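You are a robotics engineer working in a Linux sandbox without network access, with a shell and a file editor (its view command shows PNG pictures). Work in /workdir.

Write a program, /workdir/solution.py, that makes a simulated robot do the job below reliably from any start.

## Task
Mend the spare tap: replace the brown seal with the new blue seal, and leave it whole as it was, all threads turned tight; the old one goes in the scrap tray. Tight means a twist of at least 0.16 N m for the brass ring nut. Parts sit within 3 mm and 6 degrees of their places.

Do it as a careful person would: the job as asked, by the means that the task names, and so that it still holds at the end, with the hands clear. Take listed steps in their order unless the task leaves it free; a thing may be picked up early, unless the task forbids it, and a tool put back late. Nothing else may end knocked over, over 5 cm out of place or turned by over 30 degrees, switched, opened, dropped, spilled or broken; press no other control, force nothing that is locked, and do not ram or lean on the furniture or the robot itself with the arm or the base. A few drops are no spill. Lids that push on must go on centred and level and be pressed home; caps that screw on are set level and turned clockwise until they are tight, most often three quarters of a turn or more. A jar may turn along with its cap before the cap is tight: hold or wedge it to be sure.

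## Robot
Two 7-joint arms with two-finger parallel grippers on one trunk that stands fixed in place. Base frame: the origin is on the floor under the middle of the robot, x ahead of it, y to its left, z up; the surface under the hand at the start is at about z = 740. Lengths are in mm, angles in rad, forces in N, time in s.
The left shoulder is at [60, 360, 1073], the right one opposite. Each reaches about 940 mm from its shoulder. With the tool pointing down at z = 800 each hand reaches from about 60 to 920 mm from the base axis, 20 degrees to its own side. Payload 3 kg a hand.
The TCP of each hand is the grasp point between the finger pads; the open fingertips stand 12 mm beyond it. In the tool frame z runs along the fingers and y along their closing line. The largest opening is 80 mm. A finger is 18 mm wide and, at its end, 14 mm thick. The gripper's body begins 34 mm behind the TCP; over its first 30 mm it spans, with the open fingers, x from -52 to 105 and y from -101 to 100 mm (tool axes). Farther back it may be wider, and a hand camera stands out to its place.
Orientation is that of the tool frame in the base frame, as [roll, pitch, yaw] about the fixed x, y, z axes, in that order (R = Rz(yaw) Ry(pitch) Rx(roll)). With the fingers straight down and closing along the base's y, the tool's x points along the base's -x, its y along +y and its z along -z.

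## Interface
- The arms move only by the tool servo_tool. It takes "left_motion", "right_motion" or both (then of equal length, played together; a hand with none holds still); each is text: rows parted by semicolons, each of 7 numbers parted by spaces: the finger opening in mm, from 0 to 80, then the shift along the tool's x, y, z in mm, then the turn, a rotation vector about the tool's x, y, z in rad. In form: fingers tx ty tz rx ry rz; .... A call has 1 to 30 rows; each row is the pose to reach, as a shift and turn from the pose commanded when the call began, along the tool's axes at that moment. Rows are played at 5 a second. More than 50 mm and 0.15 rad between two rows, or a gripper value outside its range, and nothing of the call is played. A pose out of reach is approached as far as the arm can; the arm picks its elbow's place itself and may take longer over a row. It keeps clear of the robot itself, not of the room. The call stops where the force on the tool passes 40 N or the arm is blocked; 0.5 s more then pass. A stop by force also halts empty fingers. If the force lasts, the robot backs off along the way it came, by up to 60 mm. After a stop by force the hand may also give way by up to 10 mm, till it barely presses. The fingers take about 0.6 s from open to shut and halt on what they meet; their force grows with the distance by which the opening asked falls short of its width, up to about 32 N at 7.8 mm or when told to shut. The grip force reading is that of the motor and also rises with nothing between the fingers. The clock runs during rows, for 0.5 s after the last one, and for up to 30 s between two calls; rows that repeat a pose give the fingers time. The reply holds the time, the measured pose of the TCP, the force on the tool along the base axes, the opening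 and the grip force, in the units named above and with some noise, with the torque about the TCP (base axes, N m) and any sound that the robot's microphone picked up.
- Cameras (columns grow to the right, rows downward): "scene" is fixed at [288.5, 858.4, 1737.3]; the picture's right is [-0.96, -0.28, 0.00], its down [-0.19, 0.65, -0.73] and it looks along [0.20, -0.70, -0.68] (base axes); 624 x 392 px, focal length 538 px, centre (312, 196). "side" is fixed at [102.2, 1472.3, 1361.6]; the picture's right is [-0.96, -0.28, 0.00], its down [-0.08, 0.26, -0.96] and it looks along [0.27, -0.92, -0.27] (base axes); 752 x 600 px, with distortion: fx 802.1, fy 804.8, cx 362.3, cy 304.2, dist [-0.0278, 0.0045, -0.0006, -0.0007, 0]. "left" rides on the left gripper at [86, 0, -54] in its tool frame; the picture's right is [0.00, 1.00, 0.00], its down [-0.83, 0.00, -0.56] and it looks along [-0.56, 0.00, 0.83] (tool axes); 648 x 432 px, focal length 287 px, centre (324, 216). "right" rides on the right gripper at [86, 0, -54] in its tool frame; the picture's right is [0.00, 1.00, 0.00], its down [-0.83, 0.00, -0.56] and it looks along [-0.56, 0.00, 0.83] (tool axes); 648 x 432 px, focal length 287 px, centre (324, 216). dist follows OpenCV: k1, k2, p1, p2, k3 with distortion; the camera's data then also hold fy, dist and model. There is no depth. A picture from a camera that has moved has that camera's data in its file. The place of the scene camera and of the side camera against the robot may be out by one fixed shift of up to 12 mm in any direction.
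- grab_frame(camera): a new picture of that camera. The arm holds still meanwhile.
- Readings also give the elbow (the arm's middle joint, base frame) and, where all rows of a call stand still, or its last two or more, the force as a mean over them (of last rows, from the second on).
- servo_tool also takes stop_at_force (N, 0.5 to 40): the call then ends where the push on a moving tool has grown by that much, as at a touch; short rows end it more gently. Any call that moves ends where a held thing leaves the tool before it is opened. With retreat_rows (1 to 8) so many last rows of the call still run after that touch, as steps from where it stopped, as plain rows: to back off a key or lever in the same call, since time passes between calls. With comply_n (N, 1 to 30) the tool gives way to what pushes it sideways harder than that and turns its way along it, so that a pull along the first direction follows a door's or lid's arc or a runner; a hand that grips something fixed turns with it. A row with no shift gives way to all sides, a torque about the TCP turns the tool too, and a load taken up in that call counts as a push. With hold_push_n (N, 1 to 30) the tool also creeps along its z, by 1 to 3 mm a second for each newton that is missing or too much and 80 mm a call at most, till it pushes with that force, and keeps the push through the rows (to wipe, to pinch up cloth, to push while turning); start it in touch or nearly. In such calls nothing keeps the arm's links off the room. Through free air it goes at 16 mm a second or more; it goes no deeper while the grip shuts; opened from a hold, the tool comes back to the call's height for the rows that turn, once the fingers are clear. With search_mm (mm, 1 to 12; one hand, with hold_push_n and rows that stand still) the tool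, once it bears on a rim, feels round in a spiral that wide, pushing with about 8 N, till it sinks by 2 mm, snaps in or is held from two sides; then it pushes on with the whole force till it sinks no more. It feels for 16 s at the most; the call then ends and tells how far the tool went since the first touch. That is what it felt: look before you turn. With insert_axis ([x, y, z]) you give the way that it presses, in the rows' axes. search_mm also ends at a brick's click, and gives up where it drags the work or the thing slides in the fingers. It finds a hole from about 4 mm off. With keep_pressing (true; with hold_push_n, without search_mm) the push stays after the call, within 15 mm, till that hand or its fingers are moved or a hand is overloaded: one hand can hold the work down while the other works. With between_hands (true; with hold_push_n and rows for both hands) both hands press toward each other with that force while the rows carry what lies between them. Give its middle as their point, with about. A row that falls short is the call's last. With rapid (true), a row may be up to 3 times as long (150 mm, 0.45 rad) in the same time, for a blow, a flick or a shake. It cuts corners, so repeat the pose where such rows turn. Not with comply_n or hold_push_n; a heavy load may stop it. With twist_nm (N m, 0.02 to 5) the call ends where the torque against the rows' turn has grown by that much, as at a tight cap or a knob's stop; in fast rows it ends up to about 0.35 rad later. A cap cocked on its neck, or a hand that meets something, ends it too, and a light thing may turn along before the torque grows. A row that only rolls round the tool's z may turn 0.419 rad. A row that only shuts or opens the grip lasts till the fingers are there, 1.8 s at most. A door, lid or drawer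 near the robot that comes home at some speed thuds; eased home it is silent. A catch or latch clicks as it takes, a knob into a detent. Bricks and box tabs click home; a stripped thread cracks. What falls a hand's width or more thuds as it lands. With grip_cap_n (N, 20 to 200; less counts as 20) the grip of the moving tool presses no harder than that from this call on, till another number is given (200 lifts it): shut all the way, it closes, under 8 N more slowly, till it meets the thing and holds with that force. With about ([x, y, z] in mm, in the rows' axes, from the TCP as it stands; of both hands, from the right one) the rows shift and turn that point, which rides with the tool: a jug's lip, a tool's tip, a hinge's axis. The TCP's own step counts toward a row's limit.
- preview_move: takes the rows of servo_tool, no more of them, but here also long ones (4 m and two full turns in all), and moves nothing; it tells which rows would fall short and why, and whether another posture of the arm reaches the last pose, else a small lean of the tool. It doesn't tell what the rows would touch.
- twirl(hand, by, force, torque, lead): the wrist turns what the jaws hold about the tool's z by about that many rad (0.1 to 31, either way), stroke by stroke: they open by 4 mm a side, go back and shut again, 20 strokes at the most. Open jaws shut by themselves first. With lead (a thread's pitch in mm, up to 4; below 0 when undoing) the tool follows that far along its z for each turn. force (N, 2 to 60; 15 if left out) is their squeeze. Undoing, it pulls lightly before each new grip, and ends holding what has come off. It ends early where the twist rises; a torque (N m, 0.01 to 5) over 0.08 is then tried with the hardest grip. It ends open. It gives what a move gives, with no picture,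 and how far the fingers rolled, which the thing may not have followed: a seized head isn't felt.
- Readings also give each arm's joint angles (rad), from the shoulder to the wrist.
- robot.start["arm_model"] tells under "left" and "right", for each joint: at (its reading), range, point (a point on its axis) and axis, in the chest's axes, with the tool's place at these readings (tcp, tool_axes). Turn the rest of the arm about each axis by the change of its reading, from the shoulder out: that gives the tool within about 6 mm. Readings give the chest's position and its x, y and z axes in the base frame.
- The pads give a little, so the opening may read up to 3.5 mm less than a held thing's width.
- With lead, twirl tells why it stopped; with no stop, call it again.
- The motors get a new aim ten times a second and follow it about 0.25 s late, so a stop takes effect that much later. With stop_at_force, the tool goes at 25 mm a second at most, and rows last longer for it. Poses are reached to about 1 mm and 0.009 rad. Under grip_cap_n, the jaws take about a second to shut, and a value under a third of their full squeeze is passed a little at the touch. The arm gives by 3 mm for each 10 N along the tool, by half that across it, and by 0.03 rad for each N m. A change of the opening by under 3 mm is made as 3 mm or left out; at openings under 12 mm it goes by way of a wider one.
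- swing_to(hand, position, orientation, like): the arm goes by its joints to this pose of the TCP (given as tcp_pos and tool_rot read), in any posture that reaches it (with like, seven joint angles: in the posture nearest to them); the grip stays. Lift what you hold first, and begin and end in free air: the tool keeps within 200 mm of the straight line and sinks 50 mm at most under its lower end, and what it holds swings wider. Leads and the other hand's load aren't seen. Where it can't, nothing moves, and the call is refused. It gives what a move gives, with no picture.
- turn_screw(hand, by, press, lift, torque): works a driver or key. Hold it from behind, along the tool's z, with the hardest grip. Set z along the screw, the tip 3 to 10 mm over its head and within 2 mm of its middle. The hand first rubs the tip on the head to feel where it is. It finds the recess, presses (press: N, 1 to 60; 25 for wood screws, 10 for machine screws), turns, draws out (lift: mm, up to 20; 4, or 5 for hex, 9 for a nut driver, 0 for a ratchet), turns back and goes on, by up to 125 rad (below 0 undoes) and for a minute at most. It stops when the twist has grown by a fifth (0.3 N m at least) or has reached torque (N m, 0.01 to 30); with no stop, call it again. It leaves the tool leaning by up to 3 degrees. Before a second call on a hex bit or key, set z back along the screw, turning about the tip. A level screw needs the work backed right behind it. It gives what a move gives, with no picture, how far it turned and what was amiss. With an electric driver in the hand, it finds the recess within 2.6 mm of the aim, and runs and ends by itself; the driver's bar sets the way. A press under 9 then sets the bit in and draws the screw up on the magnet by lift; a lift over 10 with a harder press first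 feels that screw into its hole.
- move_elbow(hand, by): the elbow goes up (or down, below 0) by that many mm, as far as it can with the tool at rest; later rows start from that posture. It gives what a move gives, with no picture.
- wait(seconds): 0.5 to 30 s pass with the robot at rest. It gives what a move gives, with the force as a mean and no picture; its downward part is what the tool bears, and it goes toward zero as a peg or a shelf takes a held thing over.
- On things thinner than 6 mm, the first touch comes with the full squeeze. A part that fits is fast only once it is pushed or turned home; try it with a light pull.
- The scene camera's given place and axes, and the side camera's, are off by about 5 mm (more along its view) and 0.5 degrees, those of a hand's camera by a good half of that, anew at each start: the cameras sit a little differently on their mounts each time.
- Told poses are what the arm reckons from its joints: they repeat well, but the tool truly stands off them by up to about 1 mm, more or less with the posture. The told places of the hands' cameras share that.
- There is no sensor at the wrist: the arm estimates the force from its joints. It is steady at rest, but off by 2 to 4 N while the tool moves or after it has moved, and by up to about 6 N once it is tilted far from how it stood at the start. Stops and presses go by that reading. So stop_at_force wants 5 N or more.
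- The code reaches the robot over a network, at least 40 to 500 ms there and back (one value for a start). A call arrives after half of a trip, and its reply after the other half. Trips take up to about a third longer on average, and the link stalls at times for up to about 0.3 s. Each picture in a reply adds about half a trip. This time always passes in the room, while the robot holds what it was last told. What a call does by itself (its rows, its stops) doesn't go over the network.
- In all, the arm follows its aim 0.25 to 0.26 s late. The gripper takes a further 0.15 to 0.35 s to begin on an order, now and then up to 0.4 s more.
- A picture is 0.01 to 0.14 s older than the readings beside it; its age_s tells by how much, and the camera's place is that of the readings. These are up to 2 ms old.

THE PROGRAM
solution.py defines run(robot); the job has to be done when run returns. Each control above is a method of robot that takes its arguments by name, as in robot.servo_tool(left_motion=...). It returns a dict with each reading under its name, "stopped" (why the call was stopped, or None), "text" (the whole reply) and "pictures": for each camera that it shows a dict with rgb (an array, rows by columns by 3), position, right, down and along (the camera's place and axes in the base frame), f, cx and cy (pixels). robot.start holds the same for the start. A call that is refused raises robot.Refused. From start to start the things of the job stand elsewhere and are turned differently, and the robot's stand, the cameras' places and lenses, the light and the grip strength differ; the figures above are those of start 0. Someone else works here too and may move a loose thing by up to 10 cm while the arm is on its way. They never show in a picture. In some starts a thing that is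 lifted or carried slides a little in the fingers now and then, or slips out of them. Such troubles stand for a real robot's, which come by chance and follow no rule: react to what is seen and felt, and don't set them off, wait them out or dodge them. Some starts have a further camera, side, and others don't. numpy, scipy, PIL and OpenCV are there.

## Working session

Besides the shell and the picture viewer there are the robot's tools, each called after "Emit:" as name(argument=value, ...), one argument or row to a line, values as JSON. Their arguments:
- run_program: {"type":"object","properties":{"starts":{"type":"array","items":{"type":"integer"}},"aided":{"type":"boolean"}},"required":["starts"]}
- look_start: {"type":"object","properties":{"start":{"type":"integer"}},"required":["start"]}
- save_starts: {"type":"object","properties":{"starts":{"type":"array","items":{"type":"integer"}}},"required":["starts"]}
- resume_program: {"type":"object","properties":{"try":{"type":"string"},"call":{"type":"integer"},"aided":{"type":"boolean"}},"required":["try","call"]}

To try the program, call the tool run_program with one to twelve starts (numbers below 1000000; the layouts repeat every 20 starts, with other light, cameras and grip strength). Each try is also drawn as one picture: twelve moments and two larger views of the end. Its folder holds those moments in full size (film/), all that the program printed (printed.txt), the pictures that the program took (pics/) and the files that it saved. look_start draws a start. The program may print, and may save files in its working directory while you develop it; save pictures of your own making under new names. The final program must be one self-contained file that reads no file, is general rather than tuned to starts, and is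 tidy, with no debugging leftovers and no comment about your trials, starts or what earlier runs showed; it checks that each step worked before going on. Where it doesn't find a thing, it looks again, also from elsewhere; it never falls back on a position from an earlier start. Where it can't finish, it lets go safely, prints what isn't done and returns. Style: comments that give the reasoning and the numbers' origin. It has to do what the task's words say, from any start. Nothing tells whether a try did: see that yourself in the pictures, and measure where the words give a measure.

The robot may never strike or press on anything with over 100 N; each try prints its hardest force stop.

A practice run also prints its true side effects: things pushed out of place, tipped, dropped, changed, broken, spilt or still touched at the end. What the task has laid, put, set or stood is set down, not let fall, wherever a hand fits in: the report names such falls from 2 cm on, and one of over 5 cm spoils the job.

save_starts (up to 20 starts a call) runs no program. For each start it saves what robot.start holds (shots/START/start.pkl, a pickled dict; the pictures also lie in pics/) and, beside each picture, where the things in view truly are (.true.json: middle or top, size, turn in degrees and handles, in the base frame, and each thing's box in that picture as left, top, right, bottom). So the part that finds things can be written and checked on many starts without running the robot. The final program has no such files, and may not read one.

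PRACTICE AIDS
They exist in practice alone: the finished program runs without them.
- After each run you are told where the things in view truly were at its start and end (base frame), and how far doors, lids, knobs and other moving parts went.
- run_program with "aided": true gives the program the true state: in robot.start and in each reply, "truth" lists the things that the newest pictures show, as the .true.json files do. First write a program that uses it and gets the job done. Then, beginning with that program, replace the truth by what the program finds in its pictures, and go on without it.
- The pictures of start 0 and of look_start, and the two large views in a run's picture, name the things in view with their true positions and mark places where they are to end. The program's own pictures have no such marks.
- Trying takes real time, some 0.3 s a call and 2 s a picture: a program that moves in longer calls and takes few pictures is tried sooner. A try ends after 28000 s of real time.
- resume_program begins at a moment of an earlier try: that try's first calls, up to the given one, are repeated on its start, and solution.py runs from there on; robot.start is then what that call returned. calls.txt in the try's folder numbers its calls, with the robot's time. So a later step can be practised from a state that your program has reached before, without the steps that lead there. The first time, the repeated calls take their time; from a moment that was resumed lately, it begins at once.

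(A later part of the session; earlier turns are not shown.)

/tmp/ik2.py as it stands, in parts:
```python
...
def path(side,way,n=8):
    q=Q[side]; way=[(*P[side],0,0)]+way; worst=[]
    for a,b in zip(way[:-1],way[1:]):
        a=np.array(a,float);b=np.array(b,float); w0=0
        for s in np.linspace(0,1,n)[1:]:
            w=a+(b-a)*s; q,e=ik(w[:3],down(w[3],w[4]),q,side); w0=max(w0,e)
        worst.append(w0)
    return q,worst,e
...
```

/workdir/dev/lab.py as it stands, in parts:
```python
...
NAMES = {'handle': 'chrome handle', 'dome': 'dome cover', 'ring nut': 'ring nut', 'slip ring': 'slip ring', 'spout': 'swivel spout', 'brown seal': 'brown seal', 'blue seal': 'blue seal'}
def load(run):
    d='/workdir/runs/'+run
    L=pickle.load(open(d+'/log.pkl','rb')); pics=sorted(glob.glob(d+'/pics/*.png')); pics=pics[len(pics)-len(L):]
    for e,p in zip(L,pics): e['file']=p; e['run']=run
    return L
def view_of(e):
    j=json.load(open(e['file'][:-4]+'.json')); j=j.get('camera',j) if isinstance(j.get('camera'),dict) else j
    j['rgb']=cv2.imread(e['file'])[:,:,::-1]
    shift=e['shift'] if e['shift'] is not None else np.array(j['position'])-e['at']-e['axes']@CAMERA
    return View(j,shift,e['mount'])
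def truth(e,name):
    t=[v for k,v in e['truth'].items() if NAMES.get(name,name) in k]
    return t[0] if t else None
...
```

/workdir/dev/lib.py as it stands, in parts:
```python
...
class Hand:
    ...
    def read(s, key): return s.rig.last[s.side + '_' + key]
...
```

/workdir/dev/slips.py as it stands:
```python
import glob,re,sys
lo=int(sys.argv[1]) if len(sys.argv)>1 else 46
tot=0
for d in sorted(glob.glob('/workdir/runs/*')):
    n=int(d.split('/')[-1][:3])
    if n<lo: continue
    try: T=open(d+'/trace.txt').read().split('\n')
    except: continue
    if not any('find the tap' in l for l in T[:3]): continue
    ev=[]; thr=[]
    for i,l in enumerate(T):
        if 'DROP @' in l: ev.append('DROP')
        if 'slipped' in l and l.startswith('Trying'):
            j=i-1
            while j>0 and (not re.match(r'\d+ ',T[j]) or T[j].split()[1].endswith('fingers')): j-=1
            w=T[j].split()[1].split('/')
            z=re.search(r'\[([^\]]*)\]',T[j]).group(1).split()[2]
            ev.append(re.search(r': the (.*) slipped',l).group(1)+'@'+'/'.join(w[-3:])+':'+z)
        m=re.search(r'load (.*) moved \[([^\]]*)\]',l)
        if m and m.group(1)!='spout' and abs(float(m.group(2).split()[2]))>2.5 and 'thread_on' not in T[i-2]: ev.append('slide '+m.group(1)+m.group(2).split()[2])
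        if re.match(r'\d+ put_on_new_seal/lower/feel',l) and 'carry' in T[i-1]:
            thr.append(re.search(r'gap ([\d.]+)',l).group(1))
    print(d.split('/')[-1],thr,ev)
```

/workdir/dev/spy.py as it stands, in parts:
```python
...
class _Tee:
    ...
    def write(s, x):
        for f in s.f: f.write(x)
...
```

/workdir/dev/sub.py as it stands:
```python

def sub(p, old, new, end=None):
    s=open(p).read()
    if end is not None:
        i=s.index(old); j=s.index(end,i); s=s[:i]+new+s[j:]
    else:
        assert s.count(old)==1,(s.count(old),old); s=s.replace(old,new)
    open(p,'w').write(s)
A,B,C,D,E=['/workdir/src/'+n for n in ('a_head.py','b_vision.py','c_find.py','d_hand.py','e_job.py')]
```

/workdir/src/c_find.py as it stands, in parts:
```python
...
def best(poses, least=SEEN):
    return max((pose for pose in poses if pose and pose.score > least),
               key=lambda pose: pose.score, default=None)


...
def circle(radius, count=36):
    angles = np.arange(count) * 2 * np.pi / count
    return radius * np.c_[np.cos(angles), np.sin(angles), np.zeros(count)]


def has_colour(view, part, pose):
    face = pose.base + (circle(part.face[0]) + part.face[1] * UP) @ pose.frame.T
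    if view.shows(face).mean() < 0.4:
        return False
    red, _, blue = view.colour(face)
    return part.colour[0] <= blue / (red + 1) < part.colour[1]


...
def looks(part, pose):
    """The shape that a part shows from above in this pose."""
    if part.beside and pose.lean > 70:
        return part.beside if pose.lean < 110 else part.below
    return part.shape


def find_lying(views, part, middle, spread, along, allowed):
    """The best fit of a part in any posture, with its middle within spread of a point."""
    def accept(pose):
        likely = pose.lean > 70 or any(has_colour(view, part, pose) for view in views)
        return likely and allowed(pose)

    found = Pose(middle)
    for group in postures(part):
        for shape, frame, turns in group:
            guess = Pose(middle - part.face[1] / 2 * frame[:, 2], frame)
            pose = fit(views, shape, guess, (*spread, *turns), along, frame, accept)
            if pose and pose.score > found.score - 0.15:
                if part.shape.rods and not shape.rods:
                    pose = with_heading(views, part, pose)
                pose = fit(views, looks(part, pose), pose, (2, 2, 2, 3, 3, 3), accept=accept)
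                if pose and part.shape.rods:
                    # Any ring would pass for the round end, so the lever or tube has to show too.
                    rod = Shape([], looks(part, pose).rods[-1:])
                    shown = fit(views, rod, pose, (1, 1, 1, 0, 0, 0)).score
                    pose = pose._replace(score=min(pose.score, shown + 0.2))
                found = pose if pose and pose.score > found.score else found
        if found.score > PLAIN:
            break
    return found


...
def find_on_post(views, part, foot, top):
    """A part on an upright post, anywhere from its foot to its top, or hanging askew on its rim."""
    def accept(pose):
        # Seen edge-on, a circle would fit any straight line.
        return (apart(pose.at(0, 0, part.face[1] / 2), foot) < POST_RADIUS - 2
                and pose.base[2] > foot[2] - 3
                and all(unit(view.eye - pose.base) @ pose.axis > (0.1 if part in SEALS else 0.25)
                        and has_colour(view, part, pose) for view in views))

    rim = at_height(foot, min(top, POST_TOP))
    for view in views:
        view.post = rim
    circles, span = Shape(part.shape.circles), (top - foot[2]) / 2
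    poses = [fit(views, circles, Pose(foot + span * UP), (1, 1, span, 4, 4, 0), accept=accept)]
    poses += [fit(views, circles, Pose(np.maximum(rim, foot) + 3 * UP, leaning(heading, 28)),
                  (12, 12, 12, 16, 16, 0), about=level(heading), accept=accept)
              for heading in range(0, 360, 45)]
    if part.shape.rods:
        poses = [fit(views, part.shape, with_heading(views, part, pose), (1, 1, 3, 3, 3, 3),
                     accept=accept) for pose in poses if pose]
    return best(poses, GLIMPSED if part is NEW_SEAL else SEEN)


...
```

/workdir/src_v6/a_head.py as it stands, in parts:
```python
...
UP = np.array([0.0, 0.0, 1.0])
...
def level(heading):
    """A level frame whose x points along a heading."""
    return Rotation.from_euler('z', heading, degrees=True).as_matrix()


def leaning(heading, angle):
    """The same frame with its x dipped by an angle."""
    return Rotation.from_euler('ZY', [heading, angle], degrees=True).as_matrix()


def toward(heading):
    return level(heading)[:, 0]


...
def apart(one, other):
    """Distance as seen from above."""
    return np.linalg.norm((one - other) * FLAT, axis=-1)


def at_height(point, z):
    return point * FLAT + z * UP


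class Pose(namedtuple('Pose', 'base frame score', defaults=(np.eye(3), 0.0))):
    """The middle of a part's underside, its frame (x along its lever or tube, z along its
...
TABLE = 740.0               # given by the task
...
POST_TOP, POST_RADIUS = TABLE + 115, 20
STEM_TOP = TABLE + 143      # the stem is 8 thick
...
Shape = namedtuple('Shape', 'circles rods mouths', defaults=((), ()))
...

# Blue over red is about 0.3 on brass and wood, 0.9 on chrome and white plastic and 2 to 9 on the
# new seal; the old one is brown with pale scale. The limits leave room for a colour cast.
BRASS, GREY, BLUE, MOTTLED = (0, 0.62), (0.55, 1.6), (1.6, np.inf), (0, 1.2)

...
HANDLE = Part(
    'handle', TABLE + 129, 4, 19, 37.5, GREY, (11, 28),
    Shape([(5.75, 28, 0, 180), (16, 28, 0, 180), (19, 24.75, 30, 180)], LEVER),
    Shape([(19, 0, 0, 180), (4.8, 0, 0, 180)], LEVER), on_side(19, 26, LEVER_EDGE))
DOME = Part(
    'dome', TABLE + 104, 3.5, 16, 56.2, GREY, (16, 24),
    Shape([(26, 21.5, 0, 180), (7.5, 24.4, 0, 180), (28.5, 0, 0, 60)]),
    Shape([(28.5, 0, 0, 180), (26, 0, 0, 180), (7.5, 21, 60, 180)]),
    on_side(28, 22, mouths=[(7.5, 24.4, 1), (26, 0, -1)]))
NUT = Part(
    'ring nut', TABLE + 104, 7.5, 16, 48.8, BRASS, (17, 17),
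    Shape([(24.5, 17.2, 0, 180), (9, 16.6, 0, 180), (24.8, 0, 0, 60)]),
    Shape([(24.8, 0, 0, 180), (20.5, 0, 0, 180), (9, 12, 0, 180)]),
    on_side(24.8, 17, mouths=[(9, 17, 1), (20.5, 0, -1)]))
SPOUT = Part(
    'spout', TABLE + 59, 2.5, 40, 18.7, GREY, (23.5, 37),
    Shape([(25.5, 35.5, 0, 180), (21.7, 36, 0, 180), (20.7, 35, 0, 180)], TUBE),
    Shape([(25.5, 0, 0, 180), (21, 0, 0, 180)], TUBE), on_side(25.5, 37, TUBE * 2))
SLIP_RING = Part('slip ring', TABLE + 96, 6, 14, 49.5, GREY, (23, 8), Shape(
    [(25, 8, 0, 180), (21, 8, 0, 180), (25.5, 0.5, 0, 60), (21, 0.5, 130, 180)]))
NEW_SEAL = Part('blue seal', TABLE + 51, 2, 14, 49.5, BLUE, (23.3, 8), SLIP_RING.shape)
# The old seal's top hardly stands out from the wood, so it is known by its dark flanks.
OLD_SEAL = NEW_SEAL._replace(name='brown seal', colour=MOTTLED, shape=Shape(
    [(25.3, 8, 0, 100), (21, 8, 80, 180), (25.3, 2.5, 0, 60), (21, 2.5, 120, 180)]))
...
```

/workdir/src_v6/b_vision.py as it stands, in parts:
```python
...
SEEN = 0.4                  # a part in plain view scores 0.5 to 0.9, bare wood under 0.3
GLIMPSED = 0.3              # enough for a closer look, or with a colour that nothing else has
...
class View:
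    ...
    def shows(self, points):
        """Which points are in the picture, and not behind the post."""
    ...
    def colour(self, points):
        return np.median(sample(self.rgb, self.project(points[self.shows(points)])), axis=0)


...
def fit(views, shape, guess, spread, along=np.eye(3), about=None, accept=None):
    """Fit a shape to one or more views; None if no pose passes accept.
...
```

View /tmp/m.png

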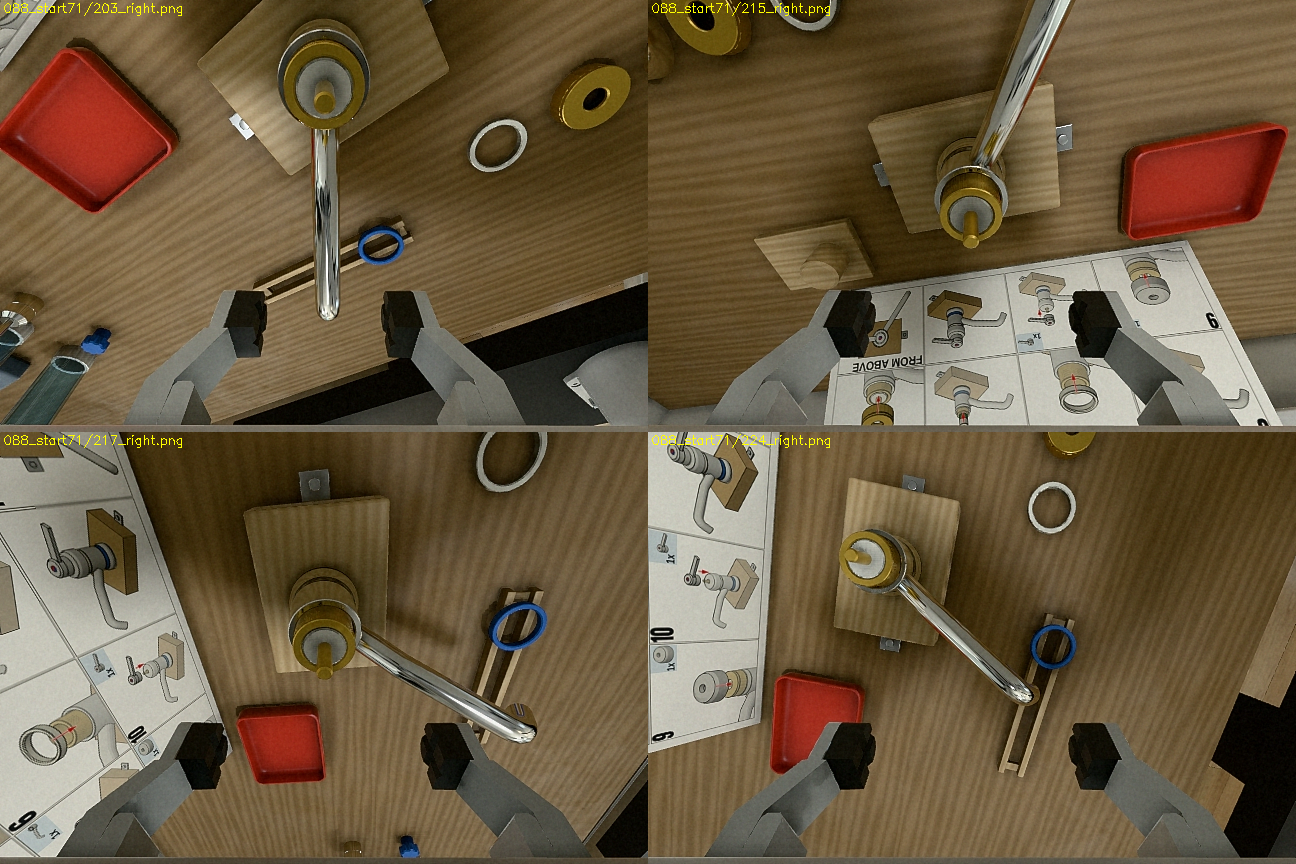

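```bash
cd /workdir; cat > dev/h9.py <<'E'
exec(open('/workdir/dev/lab.py').read())
L=load('088_start71')
es=[e for e in L if 'look_on_posts' in e['tag']]
for a,b in list(zip(es[::2],es[1::2]))[:3]:
    views=[view_of(a),view_of(b)]
    for v in views: v.post=at_height(a['tap'],POST_TOP)
    true=Pose(at_height(a['tap'],SPOUT.seat),leaning(150,2))
    for v in views:
        face = true.base + (circle(SPOUT.face[0]) + SPOUT.face[1] * UP) @ true.frame.T
        c=v.colour(face); print(a['n'],v.shows(face).mean(),c,c[2]/(c[0]+1),has_colour(v,SPOUT,true))
    p=fit(views,SPOUT.shape,true,(1,1,3,3,3,3)); print(p.base-true.base,p.lean,p.heading,p.score)
    span=(STEM_TOP-SPOUT.seat)/2
    p=fit(views,Shape(SPOUT.shape.circles),Pose(true.base+span*UP),(1,1,span,4,4,0)); print(p.base-true.base,p.lean,p.score)
E
python dev/h9.py; python dev/h8.py 60 spout
```

```text
43 0.6111111111111112 [99.4 81.2 49.9] 0.49668562 False
43 0.6111111111111112 [83.9 64.2 23.9] 0.28153983 False
[-0.4  1.  -0.7] 2.0815784191220446 147.98174155352802 0.1293358216036114
[ 0.7 -0.1 31.7] 1.4919878702352707 0.2712922103383195
180 0.6111111111111112 [110.5 108.3  94.2] 0.84476197 True
180 0.5833333333333334 [69.  56.8 29.3] 0.4189312 False
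[-0.  -0.4  1.9] 1.6879567857748545 150.3526210581672 0.5873876151979033
[-0.5 -0.   0.6] 0.29295353060216917 0.59936028486192
200 0.6111111111111112 [91.9 92.2 78.5] 0.84466255 True
200 0.6111111111111112 [80.2 66.7 35.9] 0.44170725 False
[-0.3 -0.5  1.7] 1.8305998648622992 150.41579323667528 0.5801254159024822
[-1.7 -0.2 -1.1] 2.188332144327833 0.5585794201089196Traceback (most recent call last):
  File "/workdir/dev/h8.py", line 15, in <module>
    name=[n for n in NAMES if n in step[-1]][0] if step else 'blue seal'
         ~~~~~~~~~~~~~~~~~~~~~~~~~~~~~~~~~~~^^^
IndexError: list index out of range
```

```bash
cd /workdir; cat > dev/h10.py <<'E'
exec(open('/workdir/dev/lab.py').read())
import os,collections
from multiprocessing import Pool
P={p.name:p for p in (HANDLE,DOME,NUT,SLIP_RING,SPOUT,OLD_SEAL,NEW_SEAL)}
def tp(name,t):
    c=np.array(t['centre'],float)
    if name=='spout': return Pose(c-leaning(t['yaw'],t['tilt'])@[78,0,41.5],leaning(t['yaw'],t['tilt']))
    return Pose(c-{'handle':37.2}.get(name,0)*toward(t['yaw'])-UP*{'handle':18.3,'dome':12,'ring nut':8.5}.get(name,4),level(t['yaw']))
def one(run):
    out=[]
    try: L=load(run)
    except Exception: return out
    tr=open('/workdir/runs/'+run+'/trace.txt').read().split('\n')
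    for e in L:
        if e['cam']!='right' or e['tap'] is None: continue
        step=[l for l in tr if l.startswith('##') and int(l.split()[1])<e['n']]
        names=[n for n in NAMES if step and n in step[-1]]
        if not names or not any(k in e['tag'] for k in ('pick_up/view','look_round','inspect','look_down')): continue
        name=names[0]; t=truth(e,name)
        if not t or t['tilt']>(20 if name=='spout' else 5): continue
        v=view_of(e); p=tp(name,t); part=P[name]
        if apart(p.base,e['tap'])<5: v.post=at_height(e['tap'],POST_TOP)
        face = p.base + (circle(part.face[0]) + part.face[1] * UP) @ p.frame.T
        if v.shows(face).mean()<0.4: continue
        c=v.colour(face); out.append((name,e['tag'].split('/')[-2],c[2]/(c[0]+1),run,e['n']))
    return out
runs=[os.path.basename(d) for d in sorted(glob.glob('/workdir/runs/*')) if int(os.path.basename(d)[:3])>=60 and os.path.exists(d+'/log.pkl') and os.path.exists(d+'/trace.txt')]
with Pool(os.cpu_count()) as pool: R=sum(pool.map(one,runs),[])
G=collections.defaultdict(list)
for r in R: G[r[:2]].append(r[2:])
for k in sorted(G):
    x=np.array([g[0] for g in G[k]]); lo,hi=P[k[0]].colour
    print(k,len(x),'pct',' '.join('%.2f'%q for q in np.percentile(x,[0,5,50,95,100])),'out',((x<lo)|(x>=hi)).sum(), min(G[k])[1:], max(G[k])[1:])
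E
python dev/h10.py; nproc
```

```text
('blue seal', 'inspect') 52 pct 4.44 5.06 9.35 17.94 23.50 out 0 ('088_start70', 208) ('087_start62', 200)
('blue seal', 'look_down') 73 pct 1.85 2.37 4.43 6.79 9.66 out 0 ('062_start1', 331) ('087_start57', 171)
('blue seal', 'look_round') 154 pct 2.05 2.41 3.71 8.96 12.64 out 0 ('062_start1', 381) ('065_start5', 356)
('blue seal', 'pick_up') 72 pct 2.60 3.35 6.30 11.65 15.15 out 0 ('087_start59', 180) ('062_start0', 266)
('brown seal', 'look_down') 18 pct 0.54 0.54 0.58 0.70 0.71 out 0 ('066_start35', 229) ('066_start32', 192)
('brown seal', 'look_round') 36 pct 0.17 0.28 0.64 0.75 0.77 out 0 ('064_start4', 260) ('066_start32', 204)
('dome', 'inspect') 48 pct 0.58 0.68 0.81 0.91 0.95 out 0 ('088_start78', 308) ('079_start42', 265)
('dome', 'look_down') 14 pct 0.66 0.66 0.73 0.96 0.98 out 0 ('065_start2', 196) ('065_start3', 260)
('dome', 'look_round') 42 pct 0.59 0.60 0.68 0.94 0.97 out 0 ('065_start2', 285) ('065_start3', 262)
('dome', 'pick_up') 60 pct 0.64 0.69 0.81 0.95 0.99 out 0 ('079_start48', 260) ('079_start42', 253)
('handle', 'inspect') 48 pct 0.57 0.63 0.78 0.91 0.96 out 0 ('079_start48', 289) ('079_start42', 280)
('handle', 'look_down') 31 pct 0.61 0.66 0.84 1.02 1.05 out 0 ('065_start2', 111) ('065_start3', 223)
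('handle', 'look_round') 57 pct 0.61 0.63 0.83 1.01 1.07 out 0 ('065_start2', 115) ('065_start5', 74)
('handle', 'pick_up') 62 pct 0.57 0.62 0.80 0.96 1.08 out 0 ('087_start62', 280) ('065_start3', 232)
('ring nut', 'inspect') 48 pct 0.07 0.07 0.18 0.26 0.36 out 0 ('066_start34', 253) ('087_start65', 255)
('ring nut', 'look_down') 5 pct 0.28 0.30 0.43 0.75 0.78 out 2 ('064_start4', 141) ('062_start0', 99)
('ring nut', 'look_round') 16 pct 0.07 0.07 0.16 0.57 0.66 out 1 ('065_start5', 174) ('062_start0', 103)
('ring nut', 'pick_up') 53 pct 0.06 0.11 0.18 0.30 0.42 out 0 ('088_start76', 237) ('088_start74', 279)
('slip ring', 'inspect') 47 pct 0.53 0.58 0.79 0.98 1.06 out 1 ('088_start76', 234) ('087_start65', 237)
('slip ring', 'look_down') 8 pct 0.80 0.83 0.97 1.02 1.03 out 0 ('062_start1', 163) ('064_start5', 169)
('slip ring', 'look_round') 18 pct 0.74 0.80 0.97 1.02 1.02 out 0 ('062_start1', 166) ('064_start5', 166)
('slip ring', 'pick_up') 51 pct 0.62 0.75 0.88 1.01 1.04 out 0 ('088_start77', 223) ('065_start3', 355)
('spout', 'inspect') 46 pct 0.27 0.35 0.54 0.73 0.83 out 26 ('079_start48', 223) ('079_start42', 221)
('spout', 'look_down') 28 pct 0.54 0.55 0.70 0.88 0.97 out 2 ('065_start3', 640) ('068_start37', 339)
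('spout', 'look_round') 68 pct 0.29 0.37 0.68 0.93 1.22 out 21 ('065_start3', 633) ('065_start3', 654)
2
```

```bash
cd /workdir; python - <<'E'
exec(open('dev/sub.py').read())
sub(A,"""# Blue over red is about 0.3 on brass and wood, 0.9 on chrome and white plastic and 2 to 9 on the
# new seal; the old one is brown with pale scale. The limits leave room for a colour cast.
BRASS, GREY, BLUE, MOTTLED = (0, 0.62), (0.55, 1.6), (1.6, np.inf), (0, 1.2)""",
"""# Blue over red is about 0.2 on brass, 0.8 on chrome and white plastic and 2 to 20 on the new seal.
# The limits leave room for a colour cast. The old seal is brown with pale scale, and the spout's
# narrow rim mirrors the post, so those two may show any colour but blue.
BRASS, GREY, BLUE, MIXED = (0, 0.62), (0.47, 1.6), (1.6, np.inf), (0, 1.3)""")
sub(A,"""    'spout', TABLE + 59, 2.5, 40, 18.7, GREY, (23.5, 37),""","""    'spout', TABLE + 59, 2.5, 40, 18.7, MIXED, (23.5, 37),""")
sub(A,"colour=MOTTLED","colour=MIXED")
sub(C,"""def find_lying(views, part, middle, spread, along, allowed):""",
'''def with_rod(views, part, pose):
    """Any ring would pass for a part's round end, so its lever or tube has to show too."""
    if not (pose and part.shape.rods):
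        return pose
    rod = fit(views, Shape([], looks(part, pose).rods[-1:]), pose, (1, 1, 1, 0, 0, 0))
    return pose._replace(score=min(pose.score, rod.score + 0.2))


def find_lying(views, part, middle, spread, along, allowed):''')
sub(C,"""                if pose and part.shape.rods:
                    # Any ring would pass for the round end, so the lever or tube has to show too.
                    rod = Shape([], looks(part, pose).rods[-1:])
                    shown = fit(views, rod, pose, (1, 1, 1, 0, 0, 0)).score
                    pose = pose._replace(score=min(pose.score, shown + 0.2))
""","""                pose = with_rod(views, part, pose)
""")
sub(C,"""    return best(poses, GLIMPSED if part is NEW_SEAL else SEEN)""",
"""    return best((with_rod(views, part, pose) for pose in poses),
                GLIMPSED if part is NEW_SEAL else SEEN)""")
s=open('dev/h8.py').read()
s=s.replace("name=[n for n in NAMES if n in step[-1]][0] if step else 'blue seal'","name=([n for n in NAMES if n in step[-1]] or ['blue seal'])[0] if step else 'blue seal'\n        if len(sys.argv)>3 and 'seal' in name: name=sys.argv[3]")
open('dev/h8.py','w').write(s)
E
time python dev/h8.py 60 spout; time python dev/h8.py 60 handle
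```

```text
    065_start3 521 spout ([-67.0, 43.0, 838.0], 3) -> err [ 1.2 -0.4  1.1] lean 2 score 0.51
    065_start3 541 spout ([-67.0, 43.0, 838.0], 3) -> err [ 0.4  0.7 -0.3] lean 3 score 0.52
    065_start3 577 spout ([-67.0, 43.0, 838.0], 3) -> err [0.9 0.4 0.7] lean 2 score 0.52
BAD 065_start3 590 spout ([-67.0, 43.0, 838.0], 3) -> err [ 0.6 -0.6  3.2] lean 2 score 0.48
BAD 065_start3 608 spout ([-67.0, 43.0, 838.0], 3) -> None
    065_start3 631 spout ([-67.0, 43.0, 838.0], 3) -> err [ 0.8  0.7 -0.8] lean 3 score 0.53
BAD 065_start3 644 spout ([-67.0, 43.0, 838.0], 3) -> err [ 0.1 -1.9  5.8] lean 4 score 0.50
    065_start5 401 spout off -> None
    088_start71 180 spout ([-69.0, 39.0, 838.0], 2) -> err [ 0.5 -0.5  2.3] lean 1 score 0.61
BAD 088_start71 200 spout ([-69.0, 39.0, 838.0], 2) -> err [ 0.1 -1.7  2.8] lean 3 score 0.57
    088_start71 222 spout ([-69.0, 39.0, 838.0], 2) -> err [0.4 0.1 1.1] lean 1 score 0.59
    088_start71 243 spout ([-69.0, 39.0, 838.0], 2) -> err [0.6 0.2 2. ] lean 1 score 0.63
    088_start71 264 spout ([-69.0, 39.0, 838.0], 2) -> err [ 0.3 -0.7  1.6] lean 2 score 0.63
    088_start71 285 spout ([-69.0, 39.0, 838.0], 2) -> err [ 0.8 -0.1  1.9] lean 1 score 0.59
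BAD 088_start71 306 spout ([-69.0, 39.0, 838.0], 2) -> err [-0.1 -1.8  4.1] lean 1 score 0.55
    088_start71 326 spout ([-69.0, 39.0, 838.0], 2) -> err [ 0.4 -0.1  0.4] lean 3 score 0.62
    088_start71 348 spout ([-69.0, 39.0, 838.0], 2) -> err [ 0.6 -0.   1.1] lean 1 score 0.58
    062_start2 74 handle off -> None
    062_start3 37 handle off -> None
    062_start3 48 handle off -> None
    062_start3 59 handle off -> None
    062_start3 71 handle off -> None
    062_start3 82 handle off -> None
    062_start3 93 handle off -> None
    062_start3 105 handle off -> None
    065_start3 44 handle off -> None
    088_start71 43 handle off -> None
real	1m37.818s
user	2m50.319s
sys	0m18.573s

real	0m42.167s
user	1m4.457s
sys	0m6.694s
```

```bash
cd /workdir; time python dev/h8.py 79 spout spout
```

```text
    080_start47 191 spout off -> None
    080_start51 157 spout off -> None
    080_start51 209 spout off -> None
    080_start51 222 spout off -> None
    080_start51 234 spout off -> None
    080_start51 282 spout off -> None
    080_start54 194 spout off -> None
    080_start55 157 spout off -> None
    080_start55 162 spout off -> None
    080_start55 185 spout off -> None
    080_start55 190 spout off -> None
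    082_start47 194 spout off -> None
    082_start47 216 spout off -> None
    083_start47 194 spout off -> None
    083_start47 216 spout off -> None
    083_start47 238 spout off -> None
    083_start47 259 spout off -> None
    083_start47 284 spout off -> None
    083_start47 310 spout off -> None
    085_start45 362 spout ([-64.0, 46.0, 839.0], 1) -> err [ 0.8  0.  -2.1] lean 2 score 0.46
    087_start57 206 spout off -> None
    087_start67 310 spout off -> None
    088_start71 180 spout ([-69.0, 39.0, 838.0], 2) -> err [ 0.5 -0.5  2.3] lean 1 score 0.61
BAD 088_start71 200 spout ([-69.0, 39.0, 838.0], 2) -> err [ 0.1 -1.7  2.8] lean 3 score 0.57
    088_start71 222 spout ([-69.0, 39.0, 838.0], 2) -> err [0.4 0.1 1.1] lean 1 score 0.59
    088_start71 243 spout ([-69.0, 39.0, 838.0], 2) -> err [0.6 0.2 2. ] lean 1 score 0.63
    088_start71 264 spout ([-69.0, 39.0, 838.0], 2) -> err [ 0.3 -0.7  1.6] lean 2 score 0.63
    088_start71 285 spout ([-69.0, 39.0, 838.0], 2) -> err [ 0.8 -0.1  1.9] lean 1 score 0.59
BAD 088_start71 306 spout ([-69.0, 39.0, 838.0], 2) -> err [-0.1 -1.8  4.1] lean 1 score 0.55
    088_start71 326 spout ([-69.0, 39.0, 838.0], 2) -> err [ 0.4 -0.1  0.4] lean 3 score 0.62
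    088_start71 348 spout ([-69.0, 39.0, 838.0], 2) -> err [ 0.6 -0.   1.1] lean 1 score 0.58
real	2m55.361s
user	5m1.734s
sys	0m33.349s
```

```bash
cd /workdir; CALL=177 LOST=spout python dev/mk.py 088_start71 "take off the spout"; ls runs/088_start71; sed -n 170,182p runs/088_start71/calls.txt | cut -c1-120
```

```text
call 177 take off the spout
calls.txt
film
film.png
log.pkl
pics
printed.txt
q.pkl
solution.py
states.pkl
trace.txt
170 339.4 s servo_tool
171 341.8 s servo_tool
172 343.4 s servo_tool
173 344.2 s servo_tool
174 346.6 s servo_tool
175 347.8 s servo_tool
176 349.6 s servo_tool
177 350.8 s servo_tool
178 355.8 s servo_tool
179 357.6 s servo_tool
180 357.7 s grab_frame
181 361.8 s servo_tool
182 361.9 s grab_frame
```

Emit:
resume_program(
  try="088_start71",
  call=177,
  aided=true,
)

```text
start 71: the program ran to its end; ended at 861 s after 260 calls; force stops 0; side effects: none; picture: runs/089_start71/film.png
truly, at the start (base frame, mm): foot gasket middle [735.0, -200.0, 777.0], turned -90.0 degrees; foot flange middle [735.0, -200.0, 785.0], turned -90.0 degrees; blue seal middle [547.0, -148.0, 756.0], turned -93.0 degrees; swivel spout middle [671.0, -155.0, 839.0], turned 145.0 degrees; slip ring middle [735.0, -200.0, 840.0], turned -90.0 degrees; dome cover middle [735.0, -200.0, 856.0], turned -90.0 degrees; chrome handle middle [735.0, -237.0, 887.0], turned -90.0 degrees; brown seal middle [735.0, -200.0, 795.0], turned -90.0 degrees; scrap top [805.0, 10.0, 744.0], turned -90.0 degrees; swan neck spout middle [725.0, 279.0, 810.0], turned -90.0 degrees; clear housing middle [615.0, 380.0, 804.0], turned -90.0 degrees; blue knob middle [625.0, 290.0, 753.0], turned -90.0 degrees; clear housing middle [715.0, 380.0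, 804.0], turned -90.0 degrees; ring rest middle [551.0, -78.0, 746.0], turned -93.0 degrees; clear housing middle [815.0, 380.0, 804.0], turned -90.0 degrees; scrap tray middle [805.0, 10.0, 751.0], turned -90.0 degrees
truly, at the end (base frame, mm): foot gasket middle [735.0, -200.0, 777.0], turned -90.0 degrees; foot flange middle [736.0, -200.0, 785.0], turned -90.0 degrees; blue seal middle [735.0, -200.0, 795.0], turned 95.0 degrees; swivel spout middle [671.0, -155.0, 839.0], turned 145.0 degrees; slip ring middle [735.0, -200.0, 839.0], turned -148.0 degrees; dome cover middle [735.0, -200.0, 856.0], turned -91.0 degrees; chrome handle middle [735.0, -237.0, 887.0], turned -90.0 degrees; brown seal middle [802.0, 7.0, 748.0], turned -82.0 degrees; scrap top [805.0, 10.0, 744.0], turned -90.0 degrees; leaflet middle [974.0, -191.0, 873.0], turned -91.0 degrees; ring rest middle [551.0, -78.0, 746.0], turned -93.0 degrees; clear housing middle [615.0, 380.0, 804.0], turned -90.0 degrees; scrap tray middle [805.0, 10.0, 751.0], turned -90.0 degrees; clear housing middle [715.0, 380.0, 804.0], turned -90.0 degrees; blue knob middle [625.0, 290.0, 753.0], turned -90.0 degrees; filter base middle [715.0, 650.0, 774.0], turned -90.0 degrees
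  @183 spout at [  0.   0. 799.] err [0.7 0.1 1.3] lean 1/2 head 150/150 score 0.60
  @251 blue seal at [-187.   51.  752.] err [ 0.5 -0.3  0. ] lean 0/0 head 0/-93 score 0.84
  @361 spout at [  0.  -2. 800.] err [ 0.4  0.6 -0.3] lean 3/3 head 145/145 score 0.58
t=861 calls=437
```

```bash
cd /workdir; DROPS=0.05 python dev/mk.py spy; python dev/slips.py 79 | tail -50
```

```text
079_start40 ['48.5'] ['slide ring nut-3.6']
079_start41 ['48.5'] ['slide ring nut-8.9']
079_start42 ['48.3'] []
079_start43 ['49.0'] []
079_start46 ['48.2'] []
079_start48 ['48.8'] []
080_start44 ['48.2'] ['slide ring nut3.1']
080_start45 ['48.6'] ['slide ring nut-4.5']
080_start47 ['0.0', '48.7'] ['blue seal@put_on_new_seal/lower/feel:895.1', 'blue seal@put_on_new_seal/travel:945.1']
080_start49 ['48.6'] []
080_start50 ['48.4'] []
080_start51 ['12.6', '7.8'] ['brown seal@scrap_old_seal/lift_old_seal:847.3', 'blue seal@put_on_new_seal/lower/feel:883.8', 'blue seal@fetch/draw_off/rise:945.5', 'blue seal@put_on_new_seal/lower/feel:893.8', 'blue seal@fetch/put_aside/travel:878.5']
080_start52 ['48.2'] []
080_start53 ['48.3'] []
080_start54 ['0.0', '48.7'] ['blue seal@put_on_new_seal/lower/feel:895.6', 'dome@fetch/pick_up/rise:862.2']
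080_start55 ['48.3'] ['brown seal@scrap_old_seal/lift_old_seal:876.9', 'brown seal@fetch/draw_off/rise:915.3', 'handle@fetch/pick_up/rise:881.4', 'handle@move_aside/put_aside/rise:839.6']
087_start56 ['48.6'] []
087_start57 ['48.5'] []
087_start58 ['48.8'] []
087_start59 ['48.4'] []
087_start60 ['48.1'] []
087_start61 ['48.3'] []
087_start62 ['48.6'] []
087_start63 ['48.5'] []
087_start64 ['48.3'] []
087_start65 ['49.4'] []
087_start66 ['48.1'] []
087_start67 ['7.9'] ['handle@take_off/park/travel:945.2', 'blue seal@put_on_new_seal/lower/feel:882.2', 'dome@fetch/pick_up/rise:842.6']
088_start68 ['48.4'] []
088_start69 ['48.6'] ['ring nut@take_off/fetch/draw_off:900.7']
088_start70 ['48.7'] []
088_start71 [] ['handle@fetch/draw_off/rise:945.', 'spout@take_off/fetch/lift_spout:893.5']
088_start72 ['48.2'] []
088_start73 ['48.0'] []
088_start74 ['49.0'] ['ring nut@fetch/pick_up/rise:828.']
088_start75 ['49.0'] ['handle@fetch/pick_up/rise:825.1', 'handle@fetch/pick_up/rise:932.', 'slide handle-2.6']
088_start76 ['48.4'] []
088_start77 ['48.4'] ['slide slip ring-4.8']
088_start78 ['48.3'] ['slide ring nut-4.', 'blue seal@fetch/pick_up/rise:860.3', 'blue seal@fetch/pick_up/rise:945.3']
088_start79 ['48.4'] []
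```

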